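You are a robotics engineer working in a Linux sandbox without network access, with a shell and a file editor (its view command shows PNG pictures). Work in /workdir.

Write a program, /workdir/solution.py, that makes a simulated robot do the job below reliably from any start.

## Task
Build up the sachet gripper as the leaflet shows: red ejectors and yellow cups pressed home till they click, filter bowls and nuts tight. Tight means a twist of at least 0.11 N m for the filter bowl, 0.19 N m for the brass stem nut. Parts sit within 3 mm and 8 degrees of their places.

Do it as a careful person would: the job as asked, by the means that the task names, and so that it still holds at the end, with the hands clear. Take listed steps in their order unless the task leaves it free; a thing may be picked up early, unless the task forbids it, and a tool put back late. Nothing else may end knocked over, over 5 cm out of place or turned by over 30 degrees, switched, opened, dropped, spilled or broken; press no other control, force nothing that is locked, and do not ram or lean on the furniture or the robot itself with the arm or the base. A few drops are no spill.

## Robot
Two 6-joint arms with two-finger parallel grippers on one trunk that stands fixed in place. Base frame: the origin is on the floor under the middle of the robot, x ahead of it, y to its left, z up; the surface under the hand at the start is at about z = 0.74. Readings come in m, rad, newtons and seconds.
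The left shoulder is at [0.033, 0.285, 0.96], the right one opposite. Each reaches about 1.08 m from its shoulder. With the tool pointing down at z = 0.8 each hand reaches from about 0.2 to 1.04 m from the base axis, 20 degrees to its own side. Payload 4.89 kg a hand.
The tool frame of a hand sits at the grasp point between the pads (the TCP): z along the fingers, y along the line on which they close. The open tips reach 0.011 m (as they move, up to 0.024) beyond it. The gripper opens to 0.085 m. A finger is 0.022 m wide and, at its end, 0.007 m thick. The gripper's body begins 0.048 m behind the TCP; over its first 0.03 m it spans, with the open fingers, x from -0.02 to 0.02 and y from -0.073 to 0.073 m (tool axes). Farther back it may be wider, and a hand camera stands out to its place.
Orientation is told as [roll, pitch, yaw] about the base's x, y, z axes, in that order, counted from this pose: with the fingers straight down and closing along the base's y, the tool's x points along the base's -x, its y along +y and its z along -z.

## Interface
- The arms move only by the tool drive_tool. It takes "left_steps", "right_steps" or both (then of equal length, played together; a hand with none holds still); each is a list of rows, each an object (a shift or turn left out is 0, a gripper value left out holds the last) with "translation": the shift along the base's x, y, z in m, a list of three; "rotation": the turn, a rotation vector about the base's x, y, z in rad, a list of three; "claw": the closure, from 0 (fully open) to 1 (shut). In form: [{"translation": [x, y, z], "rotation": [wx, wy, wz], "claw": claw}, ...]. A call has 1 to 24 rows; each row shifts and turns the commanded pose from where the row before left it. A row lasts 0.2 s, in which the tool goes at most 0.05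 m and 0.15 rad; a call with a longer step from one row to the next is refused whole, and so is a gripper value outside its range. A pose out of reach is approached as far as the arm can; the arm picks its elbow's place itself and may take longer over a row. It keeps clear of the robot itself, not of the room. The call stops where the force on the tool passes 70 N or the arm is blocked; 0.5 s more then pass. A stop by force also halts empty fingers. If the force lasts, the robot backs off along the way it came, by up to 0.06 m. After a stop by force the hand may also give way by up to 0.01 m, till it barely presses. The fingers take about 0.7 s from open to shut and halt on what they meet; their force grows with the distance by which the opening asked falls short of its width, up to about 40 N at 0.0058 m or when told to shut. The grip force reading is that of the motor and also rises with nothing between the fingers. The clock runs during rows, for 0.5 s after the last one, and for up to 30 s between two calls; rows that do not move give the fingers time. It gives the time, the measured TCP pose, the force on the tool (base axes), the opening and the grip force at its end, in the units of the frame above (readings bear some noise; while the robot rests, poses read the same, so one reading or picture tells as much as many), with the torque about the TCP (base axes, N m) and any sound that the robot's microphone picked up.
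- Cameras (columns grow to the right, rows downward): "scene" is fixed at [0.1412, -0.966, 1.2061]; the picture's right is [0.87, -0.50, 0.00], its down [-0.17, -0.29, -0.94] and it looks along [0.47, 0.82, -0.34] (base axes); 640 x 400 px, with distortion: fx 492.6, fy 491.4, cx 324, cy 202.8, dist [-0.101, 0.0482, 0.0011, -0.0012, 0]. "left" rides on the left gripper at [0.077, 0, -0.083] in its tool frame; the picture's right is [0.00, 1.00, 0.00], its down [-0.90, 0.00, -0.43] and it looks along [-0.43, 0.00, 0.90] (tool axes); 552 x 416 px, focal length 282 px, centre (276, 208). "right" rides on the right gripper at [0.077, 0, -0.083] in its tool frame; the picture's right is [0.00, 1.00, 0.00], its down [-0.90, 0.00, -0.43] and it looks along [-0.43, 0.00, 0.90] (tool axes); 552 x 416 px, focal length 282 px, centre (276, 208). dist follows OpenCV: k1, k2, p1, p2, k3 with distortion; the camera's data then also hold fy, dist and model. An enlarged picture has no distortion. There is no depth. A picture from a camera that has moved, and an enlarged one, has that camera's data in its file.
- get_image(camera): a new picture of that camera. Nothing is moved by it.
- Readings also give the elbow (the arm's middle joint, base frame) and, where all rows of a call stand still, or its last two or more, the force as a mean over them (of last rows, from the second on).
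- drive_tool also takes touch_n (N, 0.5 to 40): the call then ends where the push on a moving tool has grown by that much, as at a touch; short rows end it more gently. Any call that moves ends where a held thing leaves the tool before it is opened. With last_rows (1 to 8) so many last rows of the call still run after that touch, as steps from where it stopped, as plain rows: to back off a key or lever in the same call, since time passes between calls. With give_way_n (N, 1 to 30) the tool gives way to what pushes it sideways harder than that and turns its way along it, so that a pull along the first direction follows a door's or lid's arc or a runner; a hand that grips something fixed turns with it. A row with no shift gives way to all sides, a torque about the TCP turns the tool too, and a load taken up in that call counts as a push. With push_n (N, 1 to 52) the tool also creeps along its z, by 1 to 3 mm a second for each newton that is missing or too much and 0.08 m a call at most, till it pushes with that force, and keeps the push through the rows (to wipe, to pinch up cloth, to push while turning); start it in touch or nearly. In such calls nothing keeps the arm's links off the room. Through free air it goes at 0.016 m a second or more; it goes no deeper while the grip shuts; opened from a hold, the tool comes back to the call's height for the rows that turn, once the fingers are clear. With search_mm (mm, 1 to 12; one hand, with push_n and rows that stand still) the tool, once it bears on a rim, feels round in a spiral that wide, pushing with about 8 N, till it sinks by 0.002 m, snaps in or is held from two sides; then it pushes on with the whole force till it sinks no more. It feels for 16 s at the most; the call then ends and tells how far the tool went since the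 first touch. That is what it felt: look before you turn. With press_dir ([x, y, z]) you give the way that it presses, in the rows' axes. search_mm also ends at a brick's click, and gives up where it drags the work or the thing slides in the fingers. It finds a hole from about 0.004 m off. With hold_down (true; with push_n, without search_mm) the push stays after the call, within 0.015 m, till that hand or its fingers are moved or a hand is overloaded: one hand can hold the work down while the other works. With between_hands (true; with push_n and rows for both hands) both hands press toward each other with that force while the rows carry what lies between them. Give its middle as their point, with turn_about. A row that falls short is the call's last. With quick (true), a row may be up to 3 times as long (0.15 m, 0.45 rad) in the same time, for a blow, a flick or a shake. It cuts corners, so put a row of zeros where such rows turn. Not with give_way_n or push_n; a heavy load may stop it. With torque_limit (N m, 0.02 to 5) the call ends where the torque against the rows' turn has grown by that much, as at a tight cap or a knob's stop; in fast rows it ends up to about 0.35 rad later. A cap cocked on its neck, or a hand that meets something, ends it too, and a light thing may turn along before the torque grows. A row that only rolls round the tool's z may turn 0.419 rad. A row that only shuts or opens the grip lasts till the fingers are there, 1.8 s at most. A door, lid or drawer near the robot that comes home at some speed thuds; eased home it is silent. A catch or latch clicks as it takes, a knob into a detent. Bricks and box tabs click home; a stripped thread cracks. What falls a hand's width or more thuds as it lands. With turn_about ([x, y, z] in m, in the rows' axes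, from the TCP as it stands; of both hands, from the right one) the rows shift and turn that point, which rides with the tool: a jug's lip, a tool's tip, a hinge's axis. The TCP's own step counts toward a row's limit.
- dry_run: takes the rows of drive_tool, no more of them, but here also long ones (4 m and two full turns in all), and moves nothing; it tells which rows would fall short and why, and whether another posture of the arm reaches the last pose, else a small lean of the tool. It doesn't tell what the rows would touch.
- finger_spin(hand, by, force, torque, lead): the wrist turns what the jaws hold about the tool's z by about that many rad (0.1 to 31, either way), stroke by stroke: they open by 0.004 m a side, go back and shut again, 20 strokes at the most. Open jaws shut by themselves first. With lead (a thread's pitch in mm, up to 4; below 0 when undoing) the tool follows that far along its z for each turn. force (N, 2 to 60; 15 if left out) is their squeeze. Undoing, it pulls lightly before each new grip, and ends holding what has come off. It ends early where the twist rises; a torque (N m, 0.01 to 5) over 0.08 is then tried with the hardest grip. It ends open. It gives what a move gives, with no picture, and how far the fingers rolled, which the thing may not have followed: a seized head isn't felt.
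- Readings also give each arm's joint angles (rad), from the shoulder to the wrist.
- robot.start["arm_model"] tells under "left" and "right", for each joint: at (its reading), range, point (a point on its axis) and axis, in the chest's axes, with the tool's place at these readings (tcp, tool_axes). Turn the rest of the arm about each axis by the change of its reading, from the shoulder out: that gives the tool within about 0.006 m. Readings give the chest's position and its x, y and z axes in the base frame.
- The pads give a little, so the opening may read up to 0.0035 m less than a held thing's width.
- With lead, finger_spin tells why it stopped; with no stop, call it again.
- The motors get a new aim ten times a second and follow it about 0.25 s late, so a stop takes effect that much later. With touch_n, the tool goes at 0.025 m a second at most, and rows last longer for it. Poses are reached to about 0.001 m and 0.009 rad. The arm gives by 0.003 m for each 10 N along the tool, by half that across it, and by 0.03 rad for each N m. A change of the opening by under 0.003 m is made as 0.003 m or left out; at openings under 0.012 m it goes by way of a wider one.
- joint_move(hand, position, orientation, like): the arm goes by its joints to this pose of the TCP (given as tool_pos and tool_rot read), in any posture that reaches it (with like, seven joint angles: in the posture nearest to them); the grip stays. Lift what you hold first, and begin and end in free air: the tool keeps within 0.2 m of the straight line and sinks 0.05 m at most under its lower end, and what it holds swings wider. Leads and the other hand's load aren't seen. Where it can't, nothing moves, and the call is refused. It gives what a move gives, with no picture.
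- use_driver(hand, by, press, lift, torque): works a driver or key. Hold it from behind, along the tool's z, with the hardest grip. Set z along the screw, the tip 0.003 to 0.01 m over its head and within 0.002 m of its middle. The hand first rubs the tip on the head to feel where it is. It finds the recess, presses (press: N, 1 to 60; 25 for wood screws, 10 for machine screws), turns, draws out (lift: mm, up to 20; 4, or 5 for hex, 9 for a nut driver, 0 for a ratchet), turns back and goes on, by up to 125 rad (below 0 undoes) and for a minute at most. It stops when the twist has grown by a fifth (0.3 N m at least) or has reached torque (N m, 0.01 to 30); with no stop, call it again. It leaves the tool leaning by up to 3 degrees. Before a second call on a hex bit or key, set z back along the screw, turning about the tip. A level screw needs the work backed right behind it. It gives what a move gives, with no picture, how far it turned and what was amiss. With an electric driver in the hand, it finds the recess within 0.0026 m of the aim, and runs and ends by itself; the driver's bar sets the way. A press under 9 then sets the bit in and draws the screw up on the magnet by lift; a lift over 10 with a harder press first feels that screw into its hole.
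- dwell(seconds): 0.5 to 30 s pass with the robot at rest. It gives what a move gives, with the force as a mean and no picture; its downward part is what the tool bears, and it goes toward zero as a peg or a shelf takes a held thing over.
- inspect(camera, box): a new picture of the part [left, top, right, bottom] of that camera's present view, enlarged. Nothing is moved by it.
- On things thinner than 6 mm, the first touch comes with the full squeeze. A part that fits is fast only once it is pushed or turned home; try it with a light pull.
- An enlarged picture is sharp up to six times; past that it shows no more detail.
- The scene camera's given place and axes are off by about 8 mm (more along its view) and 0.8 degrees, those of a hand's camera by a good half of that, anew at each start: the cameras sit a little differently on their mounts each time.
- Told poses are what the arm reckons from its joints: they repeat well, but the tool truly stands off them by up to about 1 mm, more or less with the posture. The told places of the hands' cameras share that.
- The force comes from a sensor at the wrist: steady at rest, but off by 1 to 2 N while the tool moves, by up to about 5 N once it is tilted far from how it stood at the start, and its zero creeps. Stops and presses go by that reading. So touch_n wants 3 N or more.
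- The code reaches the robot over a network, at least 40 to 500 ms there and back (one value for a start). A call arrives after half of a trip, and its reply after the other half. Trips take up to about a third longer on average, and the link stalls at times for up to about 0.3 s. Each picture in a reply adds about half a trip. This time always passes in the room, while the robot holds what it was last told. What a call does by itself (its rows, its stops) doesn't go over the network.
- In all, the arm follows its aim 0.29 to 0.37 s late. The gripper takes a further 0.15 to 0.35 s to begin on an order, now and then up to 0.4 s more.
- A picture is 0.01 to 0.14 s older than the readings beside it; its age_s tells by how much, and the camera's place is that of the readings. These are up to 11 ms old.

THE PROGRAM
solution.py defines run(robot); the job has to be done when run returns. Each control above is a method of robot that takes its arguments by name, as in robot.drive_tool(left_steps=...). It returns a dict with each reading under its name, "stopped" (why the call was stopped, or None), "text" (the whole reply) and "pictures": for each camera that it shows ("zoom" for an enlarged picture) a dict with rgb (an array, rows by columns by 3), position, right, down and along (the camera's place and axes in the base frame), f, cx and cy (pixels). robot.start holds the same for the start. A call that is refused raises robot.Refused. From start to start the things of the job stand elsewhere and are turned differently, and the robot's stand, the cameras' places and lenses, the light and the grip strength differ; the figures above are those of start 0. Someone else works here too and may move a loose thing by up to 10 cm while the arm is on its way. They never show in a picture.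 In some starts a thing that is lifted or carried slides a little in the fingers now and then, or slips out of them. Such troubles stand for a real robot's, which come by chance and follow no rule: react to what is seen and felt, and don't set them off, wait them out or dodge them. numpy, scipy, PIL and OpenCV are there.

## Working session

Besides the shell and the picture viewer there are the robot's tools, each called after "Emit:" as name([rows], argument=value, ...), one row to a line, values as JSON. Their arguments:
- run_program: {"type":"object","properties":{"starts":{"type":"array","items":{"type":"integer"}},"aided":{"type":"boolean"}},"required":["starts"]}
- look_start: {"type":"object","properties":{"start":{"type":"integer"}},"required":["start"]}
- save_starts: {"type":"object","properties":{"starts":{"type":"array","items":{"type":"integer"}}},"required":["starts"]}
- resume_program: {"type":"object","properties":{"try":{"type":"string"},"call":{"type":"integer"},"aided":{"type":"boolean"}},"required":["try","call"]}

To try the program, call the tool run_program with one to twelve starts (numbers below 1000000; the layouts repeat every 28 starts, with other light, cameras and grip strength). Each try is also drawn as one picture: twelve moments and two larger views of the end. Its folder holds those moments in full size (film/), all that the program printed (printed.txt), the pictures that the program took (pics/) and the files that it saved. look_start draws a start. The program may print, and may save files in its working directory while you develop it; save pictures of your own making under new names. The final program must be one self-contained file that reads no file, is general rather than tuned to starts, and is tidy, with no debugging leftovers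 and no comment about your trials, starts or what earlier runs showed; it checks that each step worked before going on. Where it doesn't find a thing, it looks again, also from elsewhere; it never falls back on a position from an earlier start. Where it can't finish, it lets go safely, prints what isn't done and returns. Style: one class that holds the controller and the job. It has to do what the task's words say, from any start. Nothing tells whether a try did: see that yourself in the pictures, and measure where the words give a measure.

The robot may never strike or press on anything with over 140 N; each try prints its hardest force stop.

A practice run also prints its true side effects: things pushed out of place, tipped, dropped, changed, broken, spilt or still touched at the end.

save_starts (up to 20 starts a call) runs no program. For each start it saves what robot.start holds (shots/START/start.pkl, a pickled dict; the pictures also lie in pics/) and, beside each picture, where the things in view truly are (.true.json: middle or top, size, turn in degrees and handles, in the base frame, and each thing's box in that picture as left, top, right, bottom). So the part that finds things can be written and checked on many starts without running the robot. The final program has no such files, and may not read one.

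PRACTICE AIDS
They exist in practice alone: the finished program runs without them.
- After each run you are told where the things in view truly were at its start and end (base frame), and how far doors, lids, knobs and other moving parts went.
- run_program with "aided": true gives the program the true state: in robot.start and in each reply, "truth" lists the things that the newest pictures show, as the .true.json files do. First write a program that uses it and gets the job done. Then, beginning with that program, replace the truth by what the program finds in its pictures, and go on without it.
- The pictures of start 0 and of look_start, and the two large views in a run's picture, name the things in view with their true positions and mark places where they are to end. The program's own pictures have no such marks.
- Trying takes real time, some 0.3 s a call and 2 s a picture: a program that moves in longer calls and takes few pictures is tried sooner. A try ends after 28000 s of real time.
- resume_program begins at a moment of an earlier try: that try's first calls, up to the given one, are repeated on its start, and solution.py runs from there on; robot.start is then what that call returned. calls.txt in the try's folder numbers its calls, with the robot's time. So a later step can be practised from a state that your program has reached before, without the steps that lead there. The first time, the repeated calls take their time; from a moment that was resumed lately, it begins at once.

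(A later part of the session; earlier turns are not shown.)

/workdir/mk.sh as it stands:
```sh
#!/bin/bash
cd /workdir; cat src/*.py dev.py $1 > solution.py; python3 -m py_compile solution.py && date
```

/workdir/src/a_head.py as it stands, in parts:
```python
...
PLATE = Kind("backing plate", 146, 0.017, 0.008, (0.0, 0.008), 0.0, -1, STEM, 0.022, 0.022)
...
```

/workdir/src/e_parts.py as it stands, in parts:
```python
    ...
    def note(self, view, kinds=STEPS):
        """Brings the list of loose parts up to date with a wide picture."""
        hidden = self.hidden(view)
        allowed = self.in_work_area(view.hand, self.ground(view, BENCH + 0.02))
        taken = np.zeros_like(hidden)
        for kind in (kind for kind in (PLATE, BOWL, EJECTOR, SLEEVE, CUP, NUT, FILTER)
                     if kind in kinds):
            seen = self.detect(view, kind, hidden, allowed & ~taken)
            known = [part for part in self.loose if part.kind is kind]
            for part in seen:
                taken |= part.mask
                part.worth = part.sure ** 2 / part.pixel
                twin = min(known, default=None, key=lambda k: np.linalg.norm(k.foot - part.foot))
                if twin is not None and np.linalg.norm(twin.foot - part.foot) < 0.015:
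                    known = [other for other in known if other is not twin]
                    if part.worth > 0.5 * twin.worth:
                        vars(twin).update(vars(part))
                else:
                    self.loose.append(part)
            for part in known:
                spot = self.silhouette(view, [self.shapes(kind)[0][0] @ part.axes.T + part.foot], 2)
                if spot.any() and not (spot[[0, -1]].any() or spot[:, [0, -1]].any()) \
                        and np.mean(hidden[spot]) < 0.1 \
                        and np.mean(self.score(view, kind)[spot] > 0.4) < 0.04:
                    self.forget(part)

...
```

View /workdir/pics/m.png

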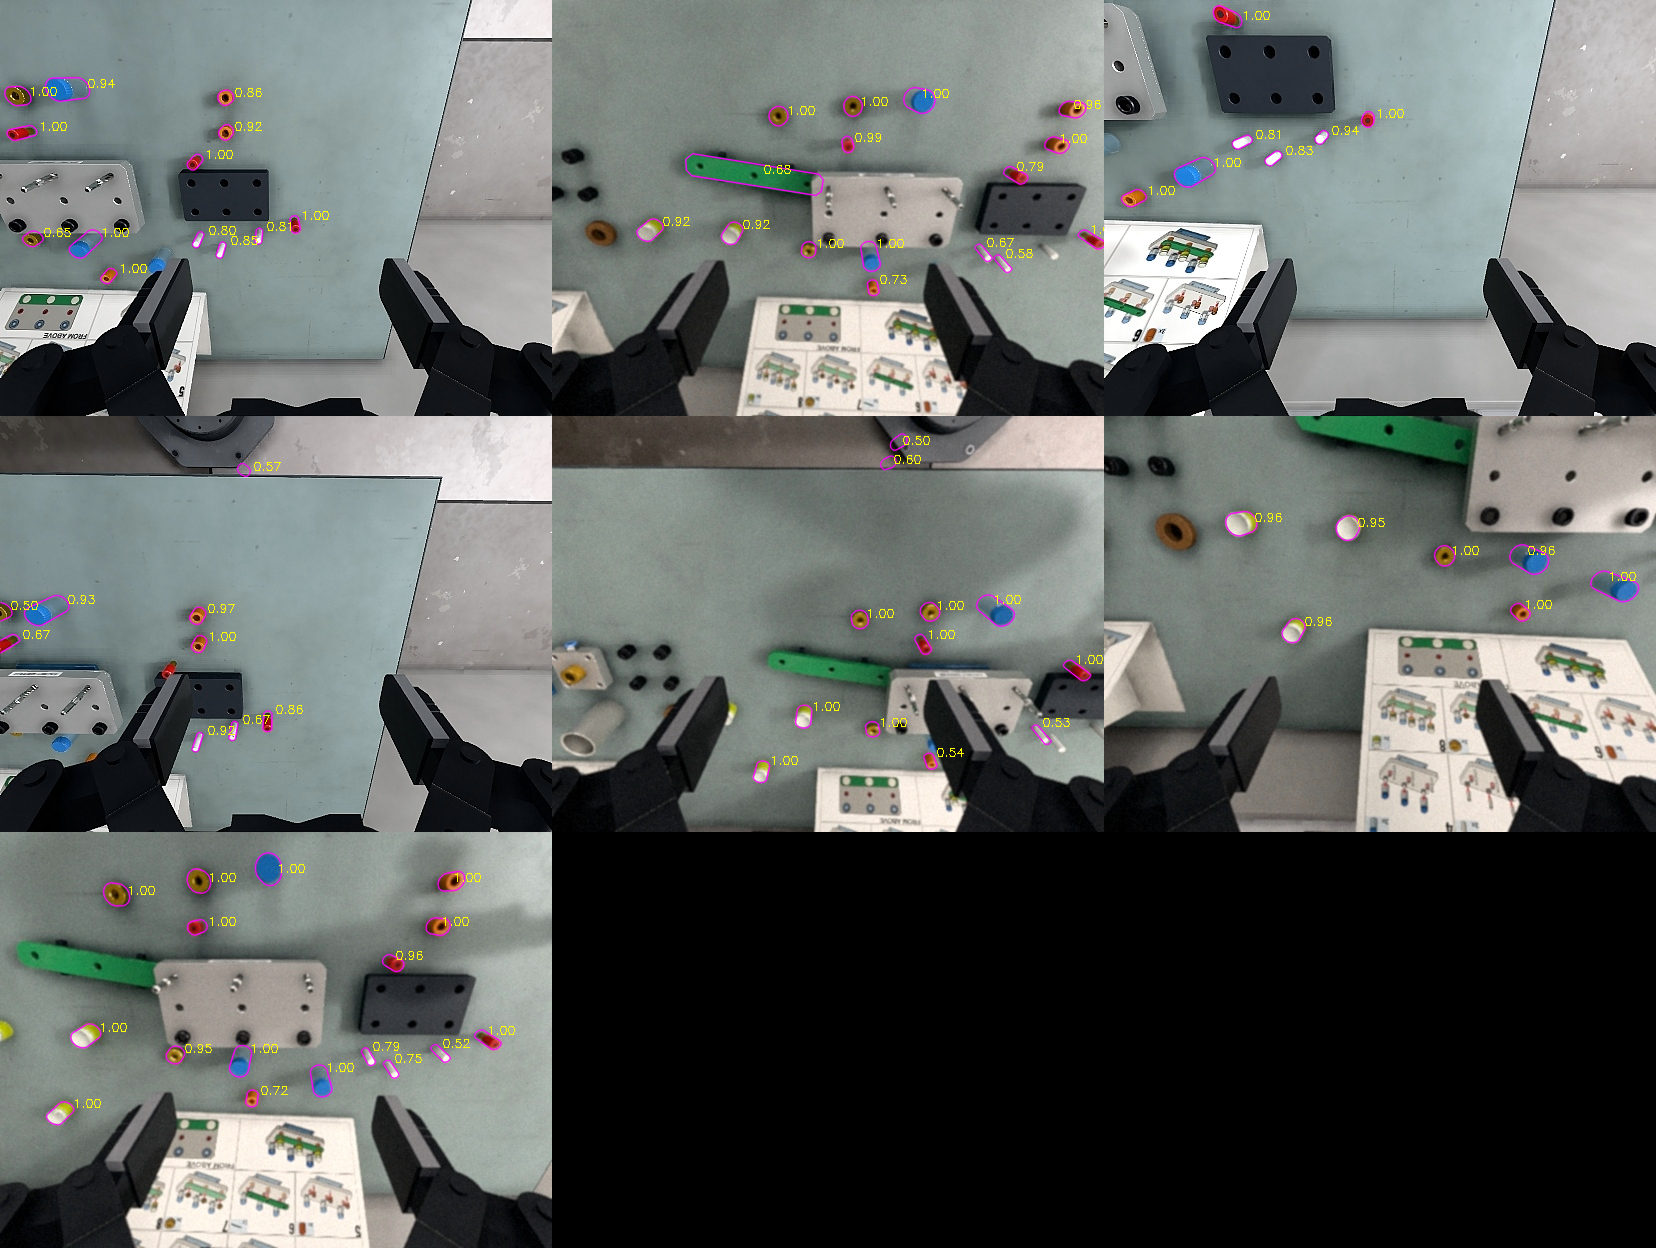

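```bash
cd /workdir && python3 - <<'EOF'
import re
p='src/e_parts.py'; s=open(p).read()
s=s.replace("if twin is not None and np.linalg.norm(twin.foot - part.foot) < 0.015:","if twin is not None and (kind is PLATE\n                                         or np.linalg.norm(twin.foot - part.foot) < 0.015):")
open(p,'w').write(s)
EOF
./mk.sh
```

```text
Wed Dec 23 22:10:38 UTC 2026
```

Emit:
run_program(starts=[1,5,11,13])

```text
start 1: the program ran to its end; ended at 489 s after 311 calls; force stops 0; side effects: none; picture: runs/011_start1/film.png
truly, at the start (base frame, m): filter element middle [0.695, 0.238, 0.758], turned 68.0 degrees; spacer sleeve middle [0.292, 0.045, 0.751], turned -30.0 degrees; filter element middle [0.723, -0.07, 0.758], turned -7.0 degrees; spacer sleeve middle [0.422, -0.075, 0.751], turned -166.0 degrees; filter element middle [0.66, 0.314, 0.758], turned 133.0 degrees; spacer sleeve middle [0.549, 0.07, 0.751], turned 14.0 degrees; backing plate middle [0.436, -0.292, 0.756], turned -72.0 degrees; ejector cartridge middle [0.654, 0.101, 0.758], turned -64.0 degrees; filter bowl middle [0.444, 0.083, 0.765], turned -124.0 degrees; brass stem nut middle [0.692, -0.143, 0.747], turned -115.0 degrees; bellows cup middle [0.536, -0.468, 0.755], turned -105.0 degrees; ejector cartridge middle [0.279, 0.188, 0.758], turned 67.0 degrees; filter bowl middle [0.629, 0.153, 0.765], turned 17.0 degrees; brass stem nut middle [0.6, -0.254, 0.747], turned -75.0 degrees; bellows cup middle [0.635, 0.01, 0.755], turned 6.0 degrees; ejector cartridge middle [0.666, -0.098, 0.758], turned -164.0 degrees
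truly, at the end (base frame, m): filter element middle [0.57, -0.05, 0.813], turned 68.0 degrees; spacer sleeve middle [0.486, -0.05, 0.806], turned -141.0 degrees; spacer sleeve middle [0.486, -0.135, 0.806], turned -166.0 degrees; filter element middle [0.57, 0.035, 0.813], turned 139.0 degrees; spacer sleeve middle [0.619, 0.247, 0.75], turned 36.0 degrees; backing plate middle [0.436, -0.292, 0.756], turned -72.0 degrees; ejector cartridge middle [0.528, 0.035, 0.797], turned -34.0 degrees; filter bowl middle [0.57, -0.05, 0.82], turned -118.0 degrees; brass stem nut middle [0.692, -0.143, 0.747], turned -115.0 degrees; bellows cup middle [0.536, -0.468, 0.755], turned -105.0 degrees; ejector cartridge middle [0.528, -0.05, 0.797], turned 67.0 degrees; filter bowl middle [0.57, 0.035, 0.82], turned -4.0 degrees; bellows cup middle [0.635, 0.01, 0.755], turned 6.0 degrees; ejector cartridge middle [0.528, -0.135, 0.797], turned -164.0 degrees; filter bowl middle [0.57, -0.135, 0.82], turned 164.0 degrees; brass stem nut middle [0.65, -0.233, 0.747], turned -14.0 degrees
Stopped: lost it
done 11

start 5: the program ran to its end; ended at 896 s after 525 calls; force stops 0; side effects: none; picture: runs/011_start5/film.png
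truly, at the start (base frame, m): filter element middle [0.774, 0.281, 0.758], turned -54.0 degrees; spacer sleeve middle [0.824, 0.137, 0.751], turned -36.0 degrees; filter element middle [0.763, -0.056, 0.758], turned -110.0 degrees; spacer sleeve middle [0.54, 0.097, 0.751], turned 19.0 degrees; filter element middle [0.552, -0.144, 0.758], turned -23.0 degrees; spacer sleeve middle [0.875, -0.042, 0.751], turned -60.0 degrees; backing plate middle [0.644, -0.322, 0.756], turned -60.0 degrees; ejector cartridge middle [0.491, 0.06, 0.758], turned 42.0 degrees; filter bowl middle [0.574, -0.101, 0.765], turned -172.0 degrees; brass stem nut middle [0.416, -0.234, 0.747], turned 105.0 degrees; bellows cup middle [0.47, -0.148, 0.755], turned -65.0 degrees; ejector cartridge middle [0.572, 0.162, 0.758], turned 134.0 degrees; filter bowl middle [0.549, 0.214, 0.765], turned -55.0 degrees; brass stem nut middle [0.845, -0.263, 0.747], turned 51.0 degrees; bellows cup middle [0.502, -0.069, 0.755], turned -60.0 degrees; ejector cartridge middle [0.772, -0.015, 0.758], turned 121.0 degrees
truly, at the end (base frame, m): spacer sleeve middle [0.636, -0.05, 0.806], turned -167.0 degrees; filter element middle [0.72, -0.05, 0.813], turned -110.0 degrees; filter element middle [0.72, -0.135, 0.813], turned -28.0 degrees; spacer sleeve middle [0.636, -0.135, 0.806], turned -110.0 degrees; backing plate middle [0.636, -0.05, 0.821], turned -90.0 degrees; ejector cartridge middle [0.678, -0.05, 0.797], turned 42.0 degrees; filter bowl middle [0.72, -0.135, 0.82], turned -167.0 degrees; bellows cup middle [0.636, -0.05, 0.856], turned -60.0 degrees; ejector cartridge middle [0.678, 0.035, 0.797], turned 164.0 degrees; filter bowl middle [0.72, -0.05, 0.82], turned -49.0 degrees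; brass stem nut middle [0.636, -0.05, 0.832], turned 128.0 degrees; ejector cartridge middle [0.678, -0.135, 0.797], turned 121.0 degrees; filter bowl middle [0.72, 0.035, 0.82], turned 164.0 degrees; brass stem nut middle [0.636, -0.135, 0.832], turned 152.0 degrees; bellows cup middle [0.636, -0.135, 0.856], turned 150.0 degrees; tie rod nut middle [0.603, -0.54, 0.751], turned -90.0 degrees
done 19

start 11: the program ran to its end; ended at 1130 s after 527 calls; force stops 0; side effects: none; picture: runs/011_start11/film.png
truly, at the start (base frame, m): filter element middle [0.614, 0.005, 0.758], turned -149.0 degrees; spacer sleeve middle [0.603, -0.064, 0.751], turned -55.0 degrees; filter element middle [0.656, 0.129, 0.758], turned 130.0 degrees; spacer sleeve middle [0.874, -0.038, 0.751], turned -15.0 degrees; filter element middle [0.533, -0.09, 0.758], turned -56.0 degrees; spacer sleeve middle [0.656, -0.227, 0.751], turned -72.0 degrees; backing plate middle [0.567, -0.276, 0.756], turned -95.0 degrees; ejector cartridge middle [0.794, 0.255, 0.758], turned 18.0 degrees; filter bowl middle [0.569, 0.141, 0.765], turned 89.0 degrees; brass stem nut middle [0.836, -0.236, 0.747], turned -164.0 degrees; bellows cup middle [0.758, -0.475, 0.755], turned -174.0 degrees; ejector cartridge middle [0.823, -0.044, 0.758], turned 50.0 degrees; filter bowl middle [0.836, 0.197, 0.765], turned 172.0 degrees; brass stem nut middle [0.612, -0.439, 0.747], turned 81.0 degrees; bellows cup middle [0.79, -0.298, 0.755], turned -62.0 degrees; ejector cartridge middle [0.859, -0.085, 0.758], turned -42.0 degrees
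truly, at the end (base frame, m): filter element middle [0.77, -0.1, 0.813], turned -144.0 degrees; spacer sleeve middle [0.686, -0.1, 0.806], turned -155.0 degrees; filter element middle [0.77, -0.015, 0.813], turned 135.0 degrees; spacer sleeve middle [0.686, -0.015, 0.806], turned -55.0 degrees; filter element middle [0.77, -0.185, 0.813], turned -61.0 degrees; spacer sleeve middle [0.686, -0.186, 0.806], turned -77.0 degrees; backing plate middle [0.686, -0.101, 0.821], turned -90.0 degrees; ejector cartridge middle [0.728, -0.015, 0.797], turned 99.0 degrees; filter bowl middle [0.77, -0.185, 0.82], turned 86.0 degrees; brass stem nut middle [0.686, -0.1, 0.832], turned 71.0 degrees; ejector cartridge middle [0.728, -0.1, 0.797], turned 36.0 degrees; filter bowl middle [0.77, -0.015, 0.82], turned 174.0 degrees; bellows cup middle [0.686, -0.015, 0.856], turned -57.0 degrees; ejector cartridge middle [0.728, -0.185, 0.797], turned -82.0 degrees; filter bowl middle [0.77, -0.1, 0.82], turned 99.0 degrees; brass stem nut middle [0.686, -0.015, 0.832], turned 132.0 degrees
done 19

start 13: the program ran to its end; ended at 995 s after 533 calls; force stops 0; side effects: none; picture: runs/011_start13/film.png
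truly, at the start (base frame, m): filter element middle [0.703, 0.057, 0.758], turned -155.0 degrees; spacer sleeve middle [0.386, -0.083, 0.751], turned -117.0 degrees; filter element middle [0.415, -0.271, 0.758], turned -43.0 degrees; spacer sleeve middle [0.651, 0.037, 0.751], turned -113.0 degrees; filter element middle [0.62, -0.053, 0.758], turned -172.0 degrees; spacer sleeve middle [0.689, 0.144, 0.751], turned 99.0 degrees; backing plate middle [0.529, -0.413, 0.756], turned -91.0 degrees; ejector cartridge middle [0.4, 0.195, 0.758], turned -91.0 degrees; filter bowl middle [0.408, -0.025, 0.765], turned -176.0 degrees; brass stem nut middle [0.606, -0.387, 0.747], turned -161.0 degrees; bellows cup middle [0.672, -0.027, 0.755], turned -116.0 degrees; ejector cartridge middle [0.599, -0.09, 0.758], turned -119.0 degrees; filter bowl middle [0.641, -0.14, 0.765], turned 4.0 degrees; brass stem nut middle [0.641, -0.523, 0.747], turned 118.0 degrees; bellows cup middle [0.425, -0.226, 0.755], turned -168.0 degrees; ejector cartridge middle [0.653, -0.078, 0.758], turned 112.0 degrees
truly, at the end (base frame, m): filter element middle [0.57, -0.116, 0.813], turned -159.0 degrees; spacer sleeve middle [0.486, -0.285, 0.806], turned -162.0 degrees; filter element middle [0.57, -0.285, 0.813], turned -43.0 degrees; spacer sleeve middle [0.486, -0.2, 0.806], turned -163.0 degrees; filter element middle [0.57, -0.2, 0.813], turned -177.0 degrees; spacer sleeve middle [0.486, -0.115, 0.806], turned 45.0 degrees; backing plate middle [0.486, -0.2, 0.821], turned -90.0 degrees; ejector cartridge middle [0.528, -0.115, 0.797], turned -52.0 degrees; filter bowl middle [0.57, -0.115, 0.82], turned 180.0 degrees; brass stem nut middle [0.486, -0.2, 0.832], turned -161.0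 degrees; bellows cup middle [0.486, -0.115, 0.856], turned -119.0 degrees; ejector cartridge middle [0.528, -0.2, 0.797], turned -138.0 degrees; filter bowl middle [0.57, -0.285, 0.82], turned -1.0 degrees; brass stem nut middle [0.486, -0.285, 0.832], turned 97.0 degrees; bellows cup middle [0.486, -0.2, 0.856], turned -172.0 degrees; ejector cartridge middle [0.528, -0.285, 0.797], turned 163.0 degrees
done 19
```

```bash
cd /workdir; ls runs; for d in runs/01[1-4]*; do tail -n 2 $d/log.txt | cut -c1-200; done
```

```text
002_start1
003_start0
004_start0
005_start0
006_start0
007_start0
009_start0
010_start0
011_start1
011_start11
011_start13
011_start5
[311 488s]   . l n=2  p=[0.4863, 0.0347, 0.9147] r=[0.003, 0.0, -0.786] F=[0.9, 0.5, -0.4] Mz=0.0 g=0.0/23.4 
[311 489s] real 620
[527 1126s]   . r n=11  p=[0.4494, -0.5495, 0.9757] r=[0.007, 0.0, 0.26] F=[1.5, -1.3, 1.1] Mz=0.03 g=0.0381/0.0 
[527 1130s] real 1406
[533 992s]   . r n=8  p=[0.4496, -0.5497, 0.9749] r=[0.0, 0.0, -0.005] F=[0.1, 0.1, -0.4] Mz=-0.03 g=0.0381/0.0 
[533 995s] real 1323
[525 893s]   . r n=12  p=[0.4493, -0.5496, 0.9739] r=[0.007, -0.003, 0.262] F=[0.6, -0.4, 0.1] Mz=0.0 g=0.0376/0.1 
[525 896s] real 1175
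```

```bash
cd /workdir && tail -n 22 runs/011_start1/log.txt | cut -c1-330; for s in 1 5 11 13; do echo == $s; grep -E 'heard: [^s]|mount|loose|leaflet|Trace|enter.* (0\.0[0-9][1-9]|0\.0[1-9])' runs/011_start$s/log.txt | cut -c1-900; done
```

```text
[291 461s]   . l n=3  p=[0.549, 0.0863, 0.7955] r=[0.003, -0.398, -1.573] F=[-0.1, 1.0, 0.8] Mz=0.01 g=0.0376/0.1 
[292 463s] look v77 {kind=spacer sleeve foot=[0.549  0.0701 0.74  ] quality=1.0 shown=1 cover=0.9912 spill=0.0} [-0.0002  0.0007  0.    ]
[293 463s]   . l n=3 {'touch_n': 6} p=[0.5488, 0.0762, 0.7694] r=[-0.004, -0.4, -1.569] F=[0.0, 1.3, 0.3] Mz=0.0 g=0.0376/0.0 
[294 465s]   . l n=1  p=[0.549, 0.0763, 0.7695] r=[-0.004, -0.4, -1.569] F=[-0.5, 0.8, 0.6] Mz=0.02 g=0.0191/31.1 
[295 466s] in hand v78 {kind=spacer sleeve pitch=-0.4 foot=[0.0058 0.     0.0296]} [-0.001   0.0011  0.0128  0.0001] 1.0
[296 466s]   . l n=6  p=[0.5493, 0.138, 0.915] r=[0.003, -0.398, -1.572] F=[-0.2, 0.4, -0.6] Mz=-0.01 g=0.0191/30.9 
[297 468s]   . l n=3  p=[0.667, 0.1954, 0.9146] r=[0.0, -0.403, -1.306] F=[-1.0, 0.0, 0.5] Mz=0.04 g=0.0191/31.0 
[298 470s]   . l n=5  p=[0.6669, 0.1951, 0.7813] r=[0.0, -0.403, -1.307] F=[-0.8, 0.6, 1.3] Mz=0.02 g=0.0191/31.1 
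[299 472s]   . l n=6 {'touch_n': 3.5} p=[0.6672, 0.1951, 0.7662] r=[0.0, -0.394, -1.316] F=[-0.8, 0.9, 3.0] Mz=0.0 g=0.0191/30.9 
[300 474s]   . l n=1  p=[0.6671, 0.1951, 0.7657] r=[0.0, -0.394, -1.316] F=[0.5, 1.2, 1.8] Mz=-0.02 g=0.0299/0.0 
[301 475s]   . l n=4  p=[0.6511, 0.2551, 0.915] r=[-0.002, -0.407, -1.313] F=[-0.3, 1.0, 0.5] Mz=-0.03 g=0.0299/0.0 
[302 477s]   . l n=4  p=[0.6688, 0.1887, 0.9249] r=[0.003, 0.005, -1.398] F=[0.3, -0.1, -0.7] Mz=0.0 g=0.0851/0.0 
[303 478s] grasp left {kind=spacer sleeve foot=[0.6681 0.1902 0.74  ] sure=1.0 quality=1.0 shown=1 cover=0.9655 spill=0.0} {cost=0.0003 room=0.0325 yaw=-1.3963 pitch=0.0 gap=0.038}
[304 478s]   . l n=3  p=[0.6685, 0.1904, 0.7981] r=[-0.002, -0.003, -1.396] F=[0.2, 0.5, -0.1] Mz=0.01 g=0.0385/0.0 
[305 481s] look v80 {kind=spacer sleeve foot=[0.6685 0.1907 0.74  ] quality=1.0 shown=1 cover=0.9841 spill=0.0} [0.0004 0.0005 0.    ]
[306 481s]   . l n=3 {'touch_n': 6} p=[0.6686, 0.1906, 0.7699] r=[-0.002, -0.003, -1.396] F=[0.1, -0.4, 0.3] Mz=0.01 g=0.0385/0.1 
[307 483s]   . l n=1  p=[0.6686, 0.1905, 0.7699] r=[-0.002, 0.005, -1.396] F=[0.1, -0.5, -0.3] Mz=0.01 g=0.0191/30.7 
[308 484s] in hand v81 {kind=spacer sleeve pitch=0.0 foot=[0.     0.     0.0299]} [ 0.0002 -0.0001 -0.0579  0.0002] 0.9412
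[309 484s]   . l n=5  p=[0.6681, 0.1908, 0.9144] r=[0.005, -0.002, -1.397] F=[0.8, -0.2, -0.9] Mz=-0.01 g=0.0191/30.9 
[310 486s]   . l n=5  p=[0.5393, 0.08, 0.9151] r=[0.003, 0.0, -0.963] F=[0.4, -0.5, 0.5] Mz=0.0 g=0.0/23.5 heard: thud; stopped in row 4 (left hand): the held thing left the tool; the commanded pose is now the measured one
[311 488s]   . l n=2  p=[0.4863, 0.0347, 0.9147] r=[0.003, 0.0, -0.786] F=[0.9, 0.5, -0.4] Mz=0.0 g=0.0/23.4 
[311 489s] real 620
== 1
[34 41s] mount right [ 0.      0.0018 -0.0043 -0.0005 -0.0024  0.0047 -0.0001  0.528  -0.0499 -0.0025] 0.6714 54
[59 72s] mount left [ 0.0043  0.0036  0.0045 -0.0056  0.0008 -0.0015 -0.0001  0.5277 -0.0502 -0.0035] 0.557 41
[59 72s] loose filter bo [0.63  0.152] 1.00; ejector [0.654 0.101] 1.00; spacer sl [0.55  0.068] 1.00; filter el [0.66  0.313] 0.89; filter el [0.696 0.237] 0.78; filter bo [0.444 0.083] 0.96; ejector [ 0.665 -0.096] 1.00; spacer sl [ 0.423 -0.073] 1.00; cup [ 0.631 -0.312] 0.92; cup [0.636 0.009] 0.92; stem nut [ 0.601 -0.255] 1.00; stem nut [ 0.65  -0.234] 1.00; stem nut [ 0.692 -0.144] 0.88; filter el [ 0.722 -0.07 ] 0.76; filter bo [ 0.356 -0.042] 1.00; ejector [0.279 0.188] 1.00; spacer sl [0.292 0.044] 1.00; backing p [ 0.435 -0.291] 0.91; cup [ 0.536 -0.468] 0.96; cup [0.636 0.009] 0.92
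[59 72s] leaflet [ 0.7483 -0.265   0.7572  0.18  ] clutter 5676
[160 207s] enter filter element 0.0099
[189 273s]   . l n=14 {'torque_limit': 0.08} p=[0.5699, 0.0345, 0.8526] r=[0.0, 0.002, 0.508] F=[1.0, -1.0, 0.1] Mz=-0.02 g=0.0284/8.1 stopped in row 7 (left hand): the torque grew by the amount asked; the commanded pose is now the measured one
[192 279s]   . l n=24 {'torque_limit': 0.22} p=[0.5698, 0.0346, 0.8526] r=[0.0, 0.0, 1.594] F=[0.6, 0.1, 0.1] Mz=-0.2 g=0.0288/31.0 stopped in row 9 (left hand): the torque grew by the amount asked; the commanded pose is now the measured one
[220 337s]   . l n=14 {'torque_limit': 0.08} p=[0.5694, -0.1356, 0.8518] r=[0.0, 0.002, 0.639] F=[0.4, 0.1, -1.1] Mz=-0.15 g=0.0288/9.2 stopped in row 6 (left hand): the torque grew by the amount asked; the commanded pose is now the measured one
[223 342s]   . l n=24 {'torque_limit': 0.22} p=[0.5695, -0.1355, 0.8517] r=[0.002, 0.0, 1.971] F=[0.6, 0.2, -0.6] Mz=-0.14 g=0.0288/31.4 stopped in row 4 (left hand): the torque grew by the amount asked; the commanded pose is now the measured one
[251 403s]   . l n=14 {'torque_limit': 0.08} p=[0.5696, -0.0504, 0.8516] r=[-0.002, 0.004, 0.825] F=[0.1, 0.7, -0.1] Mz=-0.04 g=0.0288/8.8 stopped in row 5 (left hand): the torque grew by the amount asked; the commanded pose is now the measured one
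[254 408s]   . l n=24 {'torque_limit': 0.22} p=[0.5697, -0.0502, 0.8513] r=[0.002, 0.003, 1.839] F=[0.4, 0.5, -0.6] Mz=-0.2 g=0.0288/31.0 stopped in row 9 (left hand): the torque grew by the amount asked; the commanded pose is now the measured one
[310 486s]   . l n=5  p=[0.5393, 0.08, 0.9151] r=[0.003, 0.0, -0.963] F=[0.4, -0.5, 0.5] Mz=0.0 g=0.0/23.5 heard: thud; stopped in row 4 (left hand): the held thing left the tool; the commanded pose is now the measured one
== 5
[34 36s] mount right [-0.0009 -0.0008 -0.0087  0.0047  0.0008  0.0032  0.0008  0.6772 -0.0493  0.0031] 0.7057 54
[59 67s] mount left [ 0.0024 -0.0024 -0.0114 -0.0079  0.0032  0.0034  0.0003  0.678  -0.0495 -0.0026] 0.5732 42
[59 67s] loose filter bo [0.547 0.212] 1.00; filter bo [0.599 0.325] 1.00; ejector [0.49  0.059] 1.00; ejector [0.571 0.161] 1.00; ejector [ 0.771 -0.014] 1.00; spacer sl [0.54  0.096] 1.00; spacer sl [ 0.876 -0.041] 0.76; filter el [0.774 0.281] 0.92; backing p [ 0.645 -0.32 ] 0.83; filter bo [ 0.574 -0.101] 1.00; spacer sl [0.824 0.137] 1.00; cup [ 0.47  -0.149] 1.00; cup [ 0.502 -0.069] 1.00; cup [ 0.782 -0.202] 1.00; stem nut [ 0.417 -0.233] 1.00; stem nut [ 0.636 -0.183] 1.00; stem nut [ 0.848 -0.264] 0.79; filter el [ 0.552 -0.144] 0.92; filter el [ 0.763 -0.056] 0.87
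[59 67s] leaflet [ 0.922  -0.255   0.9044  0.185 ] clutter 11616
[73 87s] enter ejector 0.0021
[191 258s]   . l n=14 {'torque_limit': 0.08} p=[0.7203, -0.0493, 0.8513] r=[0.0, 0.002, 0.855] F=[0.0, 0.1, 0.1] Mz=-0.08 g=0.0285/9.0 stopped in row 5 (left hand): the torque grew by the amount asked; the commanded pose is now the measured one
[194 263s]   . l n=24 {'torque_limit': 0.22} p=[0.7201, -0.0494, 0.8512] r=[0.0, 0.0, 1.967] F=[0.5, -0.2, 0.0] Mz=-0.21 g=0.0289/36.2 stopped in row 9 (left hand): the torque grew by the amount asked; the commanded pose is now the measured one
[222 322s]   . l n=14 {'torque_limit': 0.08} p=[0.72, 0.0351, 0.8522] r=[0.004, 0.002, 1.045] F=[0.1, 0.0, 0.3] Mz=-0.08 g=0.0289/10.8 stopped in row 5 (left hand): the torque grew by the amount asked; the commanded pose is now the measured one
[225 328s]   . l n=24 {'torque_limit': 0.22} p=[0.7199, 0.0354, 0.8524] r=[-0.004, 0.0, 2.095] F=[0.7, -0.2, 0.4] Mz=-0.14 g=0.0289/35.8 stopped in row 9 (left hand): the torque grew by the amount asked; the commanded pose is now the measured one
[253 387s]   . l n=14 {'torque_limit': 0.08} p=[0.7197, -0.1352, 0.8511] r=[-0.002, 0.004, 0.782] F=[-2.1, -1.5, 0.4] Mz=-0.09 g=0.0285/9.4 stopped in row 6 (left hand): the torque grew by the amount asked; the commanded pose is now the measured one
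[256 393s]   . l n=24 {'torque_limit': 0.22} p=[0.7201, -0.1344, 0.8521] r=[0.0, 0.002, 1.956] F=[0.2, 0.1, -0.4] Mz=-0.09 g=0.0285/35.4 stopped in row 7 (left hand): the torque grew by the amount asked; the commanded pose is now the measured one
[319 481s] enter spacer sleeve 0.038
[373 601s]   . r n=14 {'torque_limit': 0.08} p=[0.6352, -0.0494, 0.8539] r=[-0.004, 0.002, -0.761] F=[0.4, 0.1, 0.1] Mz=-0.07 g=0.0247/7.6 stopped in row 12 (right hand): the torque grew by the amount asked; the commanded pose is now the measured one
[376 607s]   . r n=24 {'torque_limit': 0.33} p=[0.6353, -0.0495, 0.8539] r=[-0.005, 0.0, 0.328] F=[0.8, -0.6, 0.6] Mz=-0.17 g=0.0247/35.5 stopped in row 8 (right hand): the torque grew by the amount asked; the commanded pose is now the measured one
[420 706s]   . r n=14 {'torque_limit': 0.08} p=[0.6347, 0.0364, 0.8527] r=[-0.002, 0.002, -0.869] F=[-0.2, -0.3, 0.2] Mz=0.03 g=0.0251/11.6 stopped in row 12 (right hand): the torque grew by the amount asked; the commanded pose is now the measured one
[423 713s]   . r n=24 {'torque_limit': 0.33} p=[0.6347, 0.0355, 0.8534] r=[-0.001, 0.0, 0.304] F=[0.9, -0.2, 0.4] Mz=-0.15 g=0.0247/35.7 stopped in row 7 (right hand): the torque grew by the amount asked; the commanded pose is now the measured one
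[460 807s]   . r n=14 {'torque_limit': 0.08} p=[0.6354, -0.1342, 0.8536] r=[-0.004, 0.003, -0.967] F=[-0.6, 0.3, 0.4] Mz=-0.06 g=0.0247/7.1 stopped in row 11 (right hand): the torque grew by the amount asked; the commanded pose is now the measured one
[463 814s]   . r n=24 {'torque_limit': 0.33} p=[0.6355, -0.1343, 0.8537] r=[0.0, 0.003, 0.136] F=[0.1, -0.3, -0.5] Mz=-0.21 g=0.0247/35.6 stopped in row 8 (right hand): the torque grew by the amount asked; the commanded pose is now the measured one
== 11
[34 49s] mount right [ 0.0002  0.004   0.0039 -0.0068  0.0134  0.003   0.0009  0.7283 -0.1005 -0.0041] 1.0331 60
[59 90s] mount left [-0.0062 -0.0081 -0.0011  0.0088 -0.0078  0.0013 -0.0003  0.7276 -0.1004 -0.0019] 0.5771 42
[59 90s] loose filter bo [0.571 0.139] 1.00; filter bo [0.836 0.198] 1.00; filter bo [0.888 0.118] 1.00; ejector [0.796 0.254] 1.00; ejector [ 0.826 -0.045] 0.75; ejector [ 0.86  -0.086] 0.71; spacer sl [ 0.605 -0.065] 1.00; spacer sl [ 0.875 -0.04 ] 0.63; stem nut [ 0.837 -0.237] 1.00; stem nut [ 0.833 -0.17 ] 1.00; filter el [ 0.534 -0.09 ] 1.00; filter el [0.615 0.004] 0.83; filter el [0.657 0.128] 0.74; backing p [ 0.568 -0.275] 0.66; spacer sl [ 0.655 -0.226] 1.00; cup [ 0.759 -0.477] 0.96; cup [ 0.79  -0.298] 0.85; cup [ 0.827 -0.393] 1.00; stem nut [ 0.612 -0.441] 1.00; filter el [0.351 0.331] 0.63; spacer sl [ 0.797 -0.59 ] 0.63; filter el [0.36  0.011] 0.46; filter el [0.675 0.153] 0.52; filter el [ 0.819 -0.397] 0.51
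[59 90s] leaflet [ 0.9566 -0.355   0.9477  0.09  ] clutter 4421
[165 283s] enter filter element 0.0086
[195 361s]   . r n=14 {'torque_limit': 0.08} p=[0.7701, -0.1859, 0.8514] r=[-0.005, -0.002, 1.372] F=[-0.5, -1.3, 2.4] Mz=-0.09 g=0.0287/18.0 stopped in row 6 (right hand): the torque grew by the amount asked; the commanded pose is now the measured one
[198 367s]   . r n=24 {'torque_limit': 0.22} p=[0.7697, -0.1852, 0.852] r=[0.0, 0.002, 2.646] F=[-0.2, 0.8, 0.8] Mz=-0.19 g=0.0287/32.8 stopped in row 6 (right hand): the torque grew by the amount asked; the commanded pose is now the measured one
[228 444s]   . l n=14 {'torque_limit': 0.08} p=[0.7696, -0.0159, 0.8519] r=[-0.002, 0.0, 0.932] F=[-1.2, 0.7, 1.7] Mz=-0.05 g=0.0287/12.3 stopped in row 6 (left hand): the torque grew by the amount asked; the commanded pose is now the measured one
[231 450s]   . l n=24 {'torque_limit': 0.22} p=[0.7698, -0.0154, 0.8519] r=[-0.002, 0.002, 2.028] F=[-0.5, 0.7, 1.2] Mz=-0.19 g=0.0287/33.5 stopped in row 9 (left hand): the torque grew by the amount asked; the commanded pose is now the measured one
[260 521s]   . l n=14 {'torque_limit': 0.08} p=[0.7696, -0.1005, 0.8507] r=[-0.005, -0.002, 0.604] F=[-2.2, 1.9, 1.7] Mz=-0.09 g=0.0283/15.0 stopped in row 6 (left hand): the torque grew by the amount asked; the commanded pose is now the measured one
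[263 528s]   . l n=24 {'torque_limit': 0.22} p=[0.7698, -0.1004, 0.8511] r=[-0.004, 0.0, 1.746] F=[-0.8, 1.6, 2.3] Mz=-0.21 g=0.0287/32.6 stopped in row 7 (left hand): the torque grew by the amount asked; the commanded pose is now the measured one
[295 585s] enter spacer sleeve 0.0103
[380 776s]   . r n=14 {'torque_limit': 0.08} p=[0.6864, -0.1007, 0.8542] r=[0.001, -0.002, -0.449] F=[1.1, -0.8, 0.3] Mz=-0.07 g=0.0248/9.8 stopped in row 11 (right hand): the torque grew by the amount asked; the commanded pose is now the measured one
[383 784s]   . r n=24 {'torque_limit': 0.33} p=[0.6864, -0.1006, 0.8542] r=[0.0, -0.001, 0.579] F=[1.3, -1.2, 0.2] Mz=-0.1 g=0.0248/32.9 stopped in row 9 (right hand): the torque grew by the amount asked; the commanded pose is now the measured one
[419 889s]   . r n=14 {'torque_limit': 0.08} p=[0.6862, -0.1857, 0.8525] r=[-0.005, 0.002, -0.539] F=[1.0, -1.2, 1.4] Mz=-0.05 g=0.0248/8.7 stopped in row 10 (right hand): the torque grew by the amount asked; the commanded pose is now the measured one
[422 898s]   . r n=24 {'torque_limit': 0.33} p=[0.6861, -0.1858, 0.8535] r=[-0.002, 0.0, 0.473] F=[1.4, -1.4, 0.4] Mz=-0.06 g=0.0248/32.9 stopped in row 10 (right hand): the torque grew by the amount asked; the commanded pose is now the measured one
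[459 1002s]   . r n=14 {'torque_limit': 0.08} p=[0.6857, -0.0153, 0.8534] r=[-0.002, 0.002, -0.756] F=[1.1, -1.0, 0.5] Mz=-0.08 g=0.0248/15.3 stopped in row 12 (right hand): the torque grew by the amount asked; the commanded pose is now the measured one
[462 1009s]   . r n=24 {'torque_limit': 0.33} p=[0.6871, -0.0151, 0.8544] r=[-0.002, 0.002, 0.398] F=[1.0, -1.5, 0.6] Mz=-0.12 g=0.0248/32.8 stopped in row 7 (right hand): the torque grew by the amount asked; the commanded pose is now the measured one
== 13
[34 40s] mount right [ 0.0055  0.0002 -0.0058  0.0113 -0.0025 -0.0003 -0.0006  0.5279 -0.2001 -0.001 ] 0.6944 47
[59 73s] mount left [ 0.0025 -0.004   0.0031  0.005  -0.0065 -0.0089  0.0001  0.5279 -0.1998 -0.0011] 0.5729 42
[59 73s] loose filter bo [ 0.408 -0.026] 1.00; filter bo [ 0.455 -0.08 ] 1.00; filter bo [ 0.642 -0.141] 1.00; ejector [0.4   0.195] 1.00; ejector [ 0.6   -0.091] 0.90; ejector [ 0.654 -0.079] 1.00; spacer sl [ 0.387 -0.083] 1.00; spacer sl [0.652 0.037] 1.00; spacer sl [0.689 0.144] 1.00; cup [ 0.426 -0.228] 0.82; cup [ 0.673 -0.028] 0.96; filter el [ 0.62  -0.053] 0.96; filter el [0.702 0.056] 0.73; backing p [ 0.529 -0.413] 0.76; cup [ 0.697 -0.496] 1.00; stem nut [ 0.585 -0.321] 1.00; stem nut [ 0.607 -0.389] 1.00; stem nut [ 0.639 -0.523] 1.00; cup [0.705 0.049] 0.46; cup [ 0.277 -0.033] 0.48; filter el [ 0.415 -0.271] 0.83; filter el [ 0.591 -0.111] 0.46
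[59 73s] leaflet [ 0.7631 -0.435   0.7541  0.015 ] clutter 4342
[159 221s] enter filter element 0.0088
[207 314s]   . l n=14 {'torque_limit': 0.08} p=[0.5701, -0.2849, 0.8517] r=[-0.002, 0.002, 0.656] F=[0.1, -0.3, 0.0] Mz=-0.09 g=0.0288/9.4 stopped in row 5 (left hand): the torque grew by the amount asked; the commanded pose is now the measured one
[210 320s]   . l n=24 {'torque_limit': 0.22} p=[0.57, -0.285, 0.8527] r=[-0.002, 0.001, 1.644] F=[-0.3, 0.5, 0.1] Mz=-0.22 g=0.0288/35.8 stopped in row 8 (left hand): the torque grew by the amount asked; the commanded pose is now the measured one
[238 384s]   . l n=14 {'torque_limit': 0.08} p=[0.5698, -0.2001, 0.8514] r=[0.0, -0.002, 0.593] F=[-0.8, -0.7, -0.2] Mz=-0.11 g=0.0288/12.2 stopped in row 6 (left hand): the torque grew by the amount asked; the commanded pose is now the measured one
[241 390s]   . l n=24 {'torque_limit': 0.22} p=[0.5699, -0.2, 0.8515] r=[0.0, -0.002, 1.949] F=[-0.4, 0.2, -0.5] Mz=-0.22 g=0.0288/36.1 stopped in row 4 (left hand): the torque grew by the amount asked; the commanded pose is now the measured one
[269 450s]   . l n=14 {'torque_limit': 0.08} p=[0.5701, -0.1152, 0.8517] r=[0.002, 0.002, 0.719] F=[-0.9, 0.4, 0.3] Mz=-0.01 g=0.0288/8.7 stopped in row 6 (left hand): the torque grew by the amount asked; the commanded pose is now the measured one
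[272 456s]   . l n=24 {'torque_limit': 0.22} p=[0.5701, -0.115, 0.8514] r=[0.003, 0.002, 1.712] F=[-0.7, 0.5, -0.6] Mz=-0.22 g=0.0285/35.7 stopped in row 10 (left hand): the torque grew by the amount asked; the commanded pose is now the measured one
[303 503s] enter spacer sleeve 0.0059
[339 561s] enter backing plate 0.0138
[378 676s]   . r n=14 {'torque_limit': 0.08} p=[0.4861, -0.2852, 0.8527] r=[-0.007, 0.002, -1.299] F=[0.3, 0.1, 0.2] Mz=-0.1 g=0.0248/7.8 stopped in row 12 (right hand): the torque grew by the amount asked; the commanded pose is now the measured one
[381 684s]   . r n=24 {'torque_limit': 0.33} p=[0.4855, -0.2852, 0.8535] r=[-0.001, -0.002, -0.213] F=[0.1, -0.5, 0.4] Mz=-0.2 g=0.0248/36.1 stopped in row 8 (right hand): the torque grew by the amount asked; the commanded pose is now the measured one
[418 778s]   . r n=14 {'torque_limit': 0.08} p=[0.4854, -0.1998, 0.8528] r=[-0.004, 0.002, -0.756] F=[1.1, 0.0, 0.1] Mz=-0.1 g=0.0248/8.0 stopped in row 12 (right hand): the torque grew by the amount asked; the commanded pose is now the measured one
[421 786s]   . r n=24 {'torque_limit': 0.33} p=[0.4861, -0.2001, 0.8539] r=[-0.002, 0.002, 0.297] F=[0.6, -0.5, 0.2] Mz=-0.16 g=0.0248/35.8 stopped in row 9 (right hand): the torque grew by the amount asked; the commanded pose is now the measured one
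[471 898s]   . r n=14 {'torque_limit': 0.08} p=[0.486, -0.1151, 0.853] r=[-0.003, 0.007, -0.55] F=[0.7, -0.9, 0.3] Mz=0.06 g=0.0248/8.1 stopped in row 11 (right hand): the torque grew by the amount asked; the commanded pose is now the measured one
[474 906s]   . r n=24 {'torque_limit': 0.33} p=[0.4862, -0.115, 0.8531] r=[0.0, 0.0, 0.539] F=[0.5, -0.4, 0.1] Mz=-0.16 g=0.0248/35.7 stopped in row 8 (right hand): the torque grew by the amount asked; the commanded pose is now the measured one
```

View /workdir/runs/011_start1/film.png

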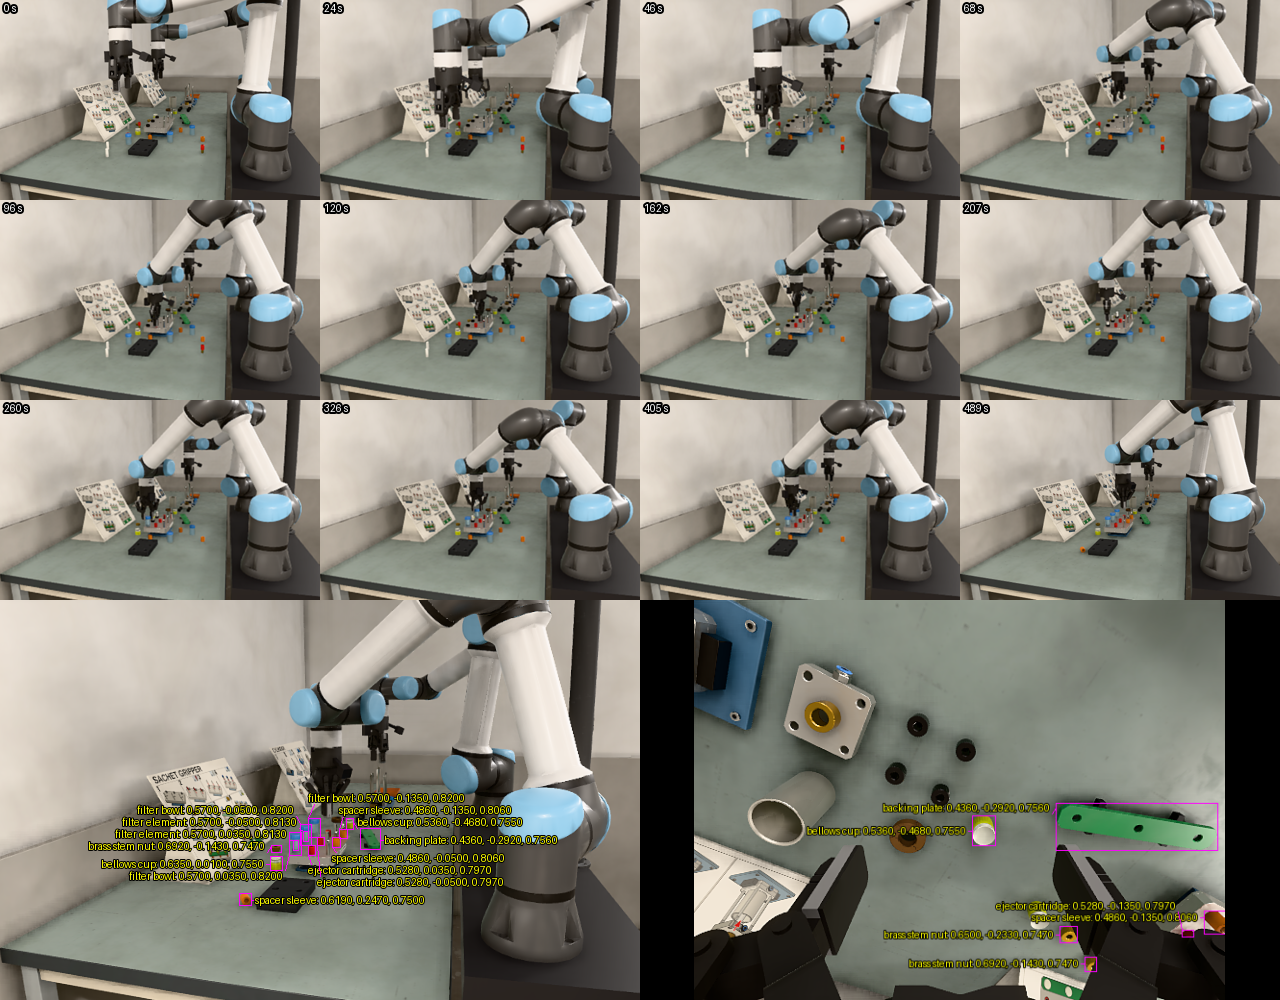

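```bash
cd /workdir && cat > slides.py <<'EOF'
import re,sys,glob,numpy as np
np.set_printoptions(precision=1,suppress=True,linewidth=200)
for d in sorted(glob.glob(f'runs/{sys.argv[1]}*')):
    print(d); last=None; 
    for l in open(d+'/log.txt'):
        m=re.match(r'\[(\d+) .*?\] in hand (v\d+) \{kind=(.*?) pitch=(\S+) .*\} \[(.*)\] (\S+)',l)
        if '] grasp' in l: last=None
        if m:
            v=np.array(m[5].split(),float)*[1e3,1e3,57.3,1e3]
            if last is None: last=(v,m[2],float(m[6]))
            else: cur=f"{m[1]} {m[3][:10]:10s} {last[1]} {m[2]} first {last[0]} q={last[2]:.2f} diff {v-last[0]} q={float(m[6]):.2f}"; dd=v-last[0]; shown=False
        m=re.match(r'\[(\d+) .*?\] enter .* (\S+)$',l)
        if m and not shown:
            shown=True
            if float(m[2])>0.001 or abs(dd[0])>1.5 or abs(dd[1])>2.5 or abs(dd[2])>5: print('  ',cur,'enter',m[2])
EOF
python3 slides.py 011; grep -h 'look v' runs/011*/log.txt | awk '{print}' | grep -E 'quality=0\.[0-6]' | cut -c1-200
```

```text
runs/011_start1
   107 ejector    v33 v34 first [-0.3 -0.9 -7.7  0.2] q=0.97 diff [ 2.6 -4.6 -6.2  0.2] q=0.99 enter -0.0066
   126 filter ele v38 v39 first [  7.5 -13.   -6.6   0.7] q=0.75 diff [-8.2 14.1  4.1 -0.7] q=0.69 enter -0.0
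   158 filter ele v48 v49 first [ 1.  -2.  -3.3  0.3] q=0.48 diff [-1.6  2.6  0.7 -0.1] q=0.52 enter 0.0099
   267 spacer sle v68 v69 first [  1.2   1.2 -16.4   0.2] q=0.77 diff [-1.9 -0.3 14.2  0. ] q=0.94 enter -0.0003
runs/011_start11
   127 filter ele v38 v39 first [-0.5  0.5  0.4 -0.4] q=0.53 diff [-1.9  3.2  1.5 -0.1] q=0.74 enter 0.0004
   143 filter ele v43 v44 first [-4.3  5.1  2.3 -0.8] q=0.78 diff [ 5.1 -4.7  3.9 -0.3] q=0.46 enter -0.0001
   163 filter ele v50 v51 first [ 0.1 -0.4 -3.1 -0.3] q=0.86 diff [ 0.2 -0.2  0.1 -0.1] q=0.64 enter 0.0086
   276 spacer sle v70 v71 first [  1.2   1.4 -18.   -0.2] q=0.78 diff [-3.1  0.8 18.1  0. ] q=0.93 enter -0.0002
   293 spacer sle v75 v76 first [-0.3  1.8  0.4 -0.3] q=0.96 diff [-0.6  0.6 -0.3  0.1] q=0.97 enter 0.0103
runs/011_start13
   69 ejector    v23 v24 first [-1.   0.2 -6.8  0.1] q=0.91 diff [ 3.1 -5.2 -8.2  0.2] q=0.97 enter -0.0067
   156 filter ele v46 v47 first [-1.3  1.5 -2.2  0.2] q=0.67 diff [ 2.6 -3.7 -1.2  0.1] q=0.64 enter 0.0088
   285 spacer sle v71 v72 first [  0.2   2.2 -16.8   0.3] q=0.73 diff [ 0.7 -3.5  7.8  0. ] q=0.99 enter -0.0003
   300 spacer sle v76 v77 first [  2.8  -2.8 -11.7   0.3] q=0.96 diff [-0.6  0.7 -0.3  0. ] q=0.99 enter 0.0059
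   318 spacer sle v81 v82 first [  1.    1.9 -17.6   0.2] q=0.73 diff [-1.7 -0.9 13.5  0. ] q=0.92 enter -0.0003
   337 backing pl v86 v87 first [ 0.1  0.8 -0.9  0.4] q=0.77 diff [0.  1.5 1.9 0.2] q=0.63 enter 0.0138
   505 cup        v114 v115 first [ 2.5 -4.8  4.2  0.3] q=0.44 diff [-2.2  4.7 -4.4 -0.4] q=0.66 enter -0.0068
runs/011_start5
   69 ejector    v23 v24 first [-0.3 -1.2 -8.6 -0. ] q=0.93 diff [ 0.2 -0.2 -0.3  0. ] q=0.92 enter 0.0021
   129 filter ele v38 v39 first [ 0.2 -0.5 -2.9 -0.2] q=0.54 diff [-1.5  0.4  5.8  0. ] q=0.45 enter -0.0001
   161 filter ele v48 v49 first [ 0.4 -0.8 -2.6 -0.2] q=0.52 diff [-1.9  1.9  3.   0. ] q=0.38 enter 0.0003
   269 spacer sle v68 v69 first [  6.2  -5.3 -24.2   0. ] q=0.74 diff [-3.3  1.5 11.9  0.1] q=0.96 enter -0.0002
   316 spacer sle v81 v82 first [-0.1  0.5 -4.1  0.1] q=0.88 diff [ 3.5 -4.5 -9.   0. ] q=0.96 enter 0.038
   476 cup        v108 v109 first [ 0.3  0.1  0.9 -0.1] q=0.86 diff [ 1.3 -1.4 -5.9 -0.1] q=0.76 enter -0.0067
   512 cup        v118 v119 first [-0.1 -0.1  0.1  0. ] q=0.88 diff [  3.4  -3.5 -10.6  -0.1] q=0.76 enter 0.0007
[384 620s] look v95 {kind=stem nut foot=[ 0.634  -0.1818  0.74  ] quality=0.0 shown=1 cover=0.0 spill=0.0} [0. 0. 0.]
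```

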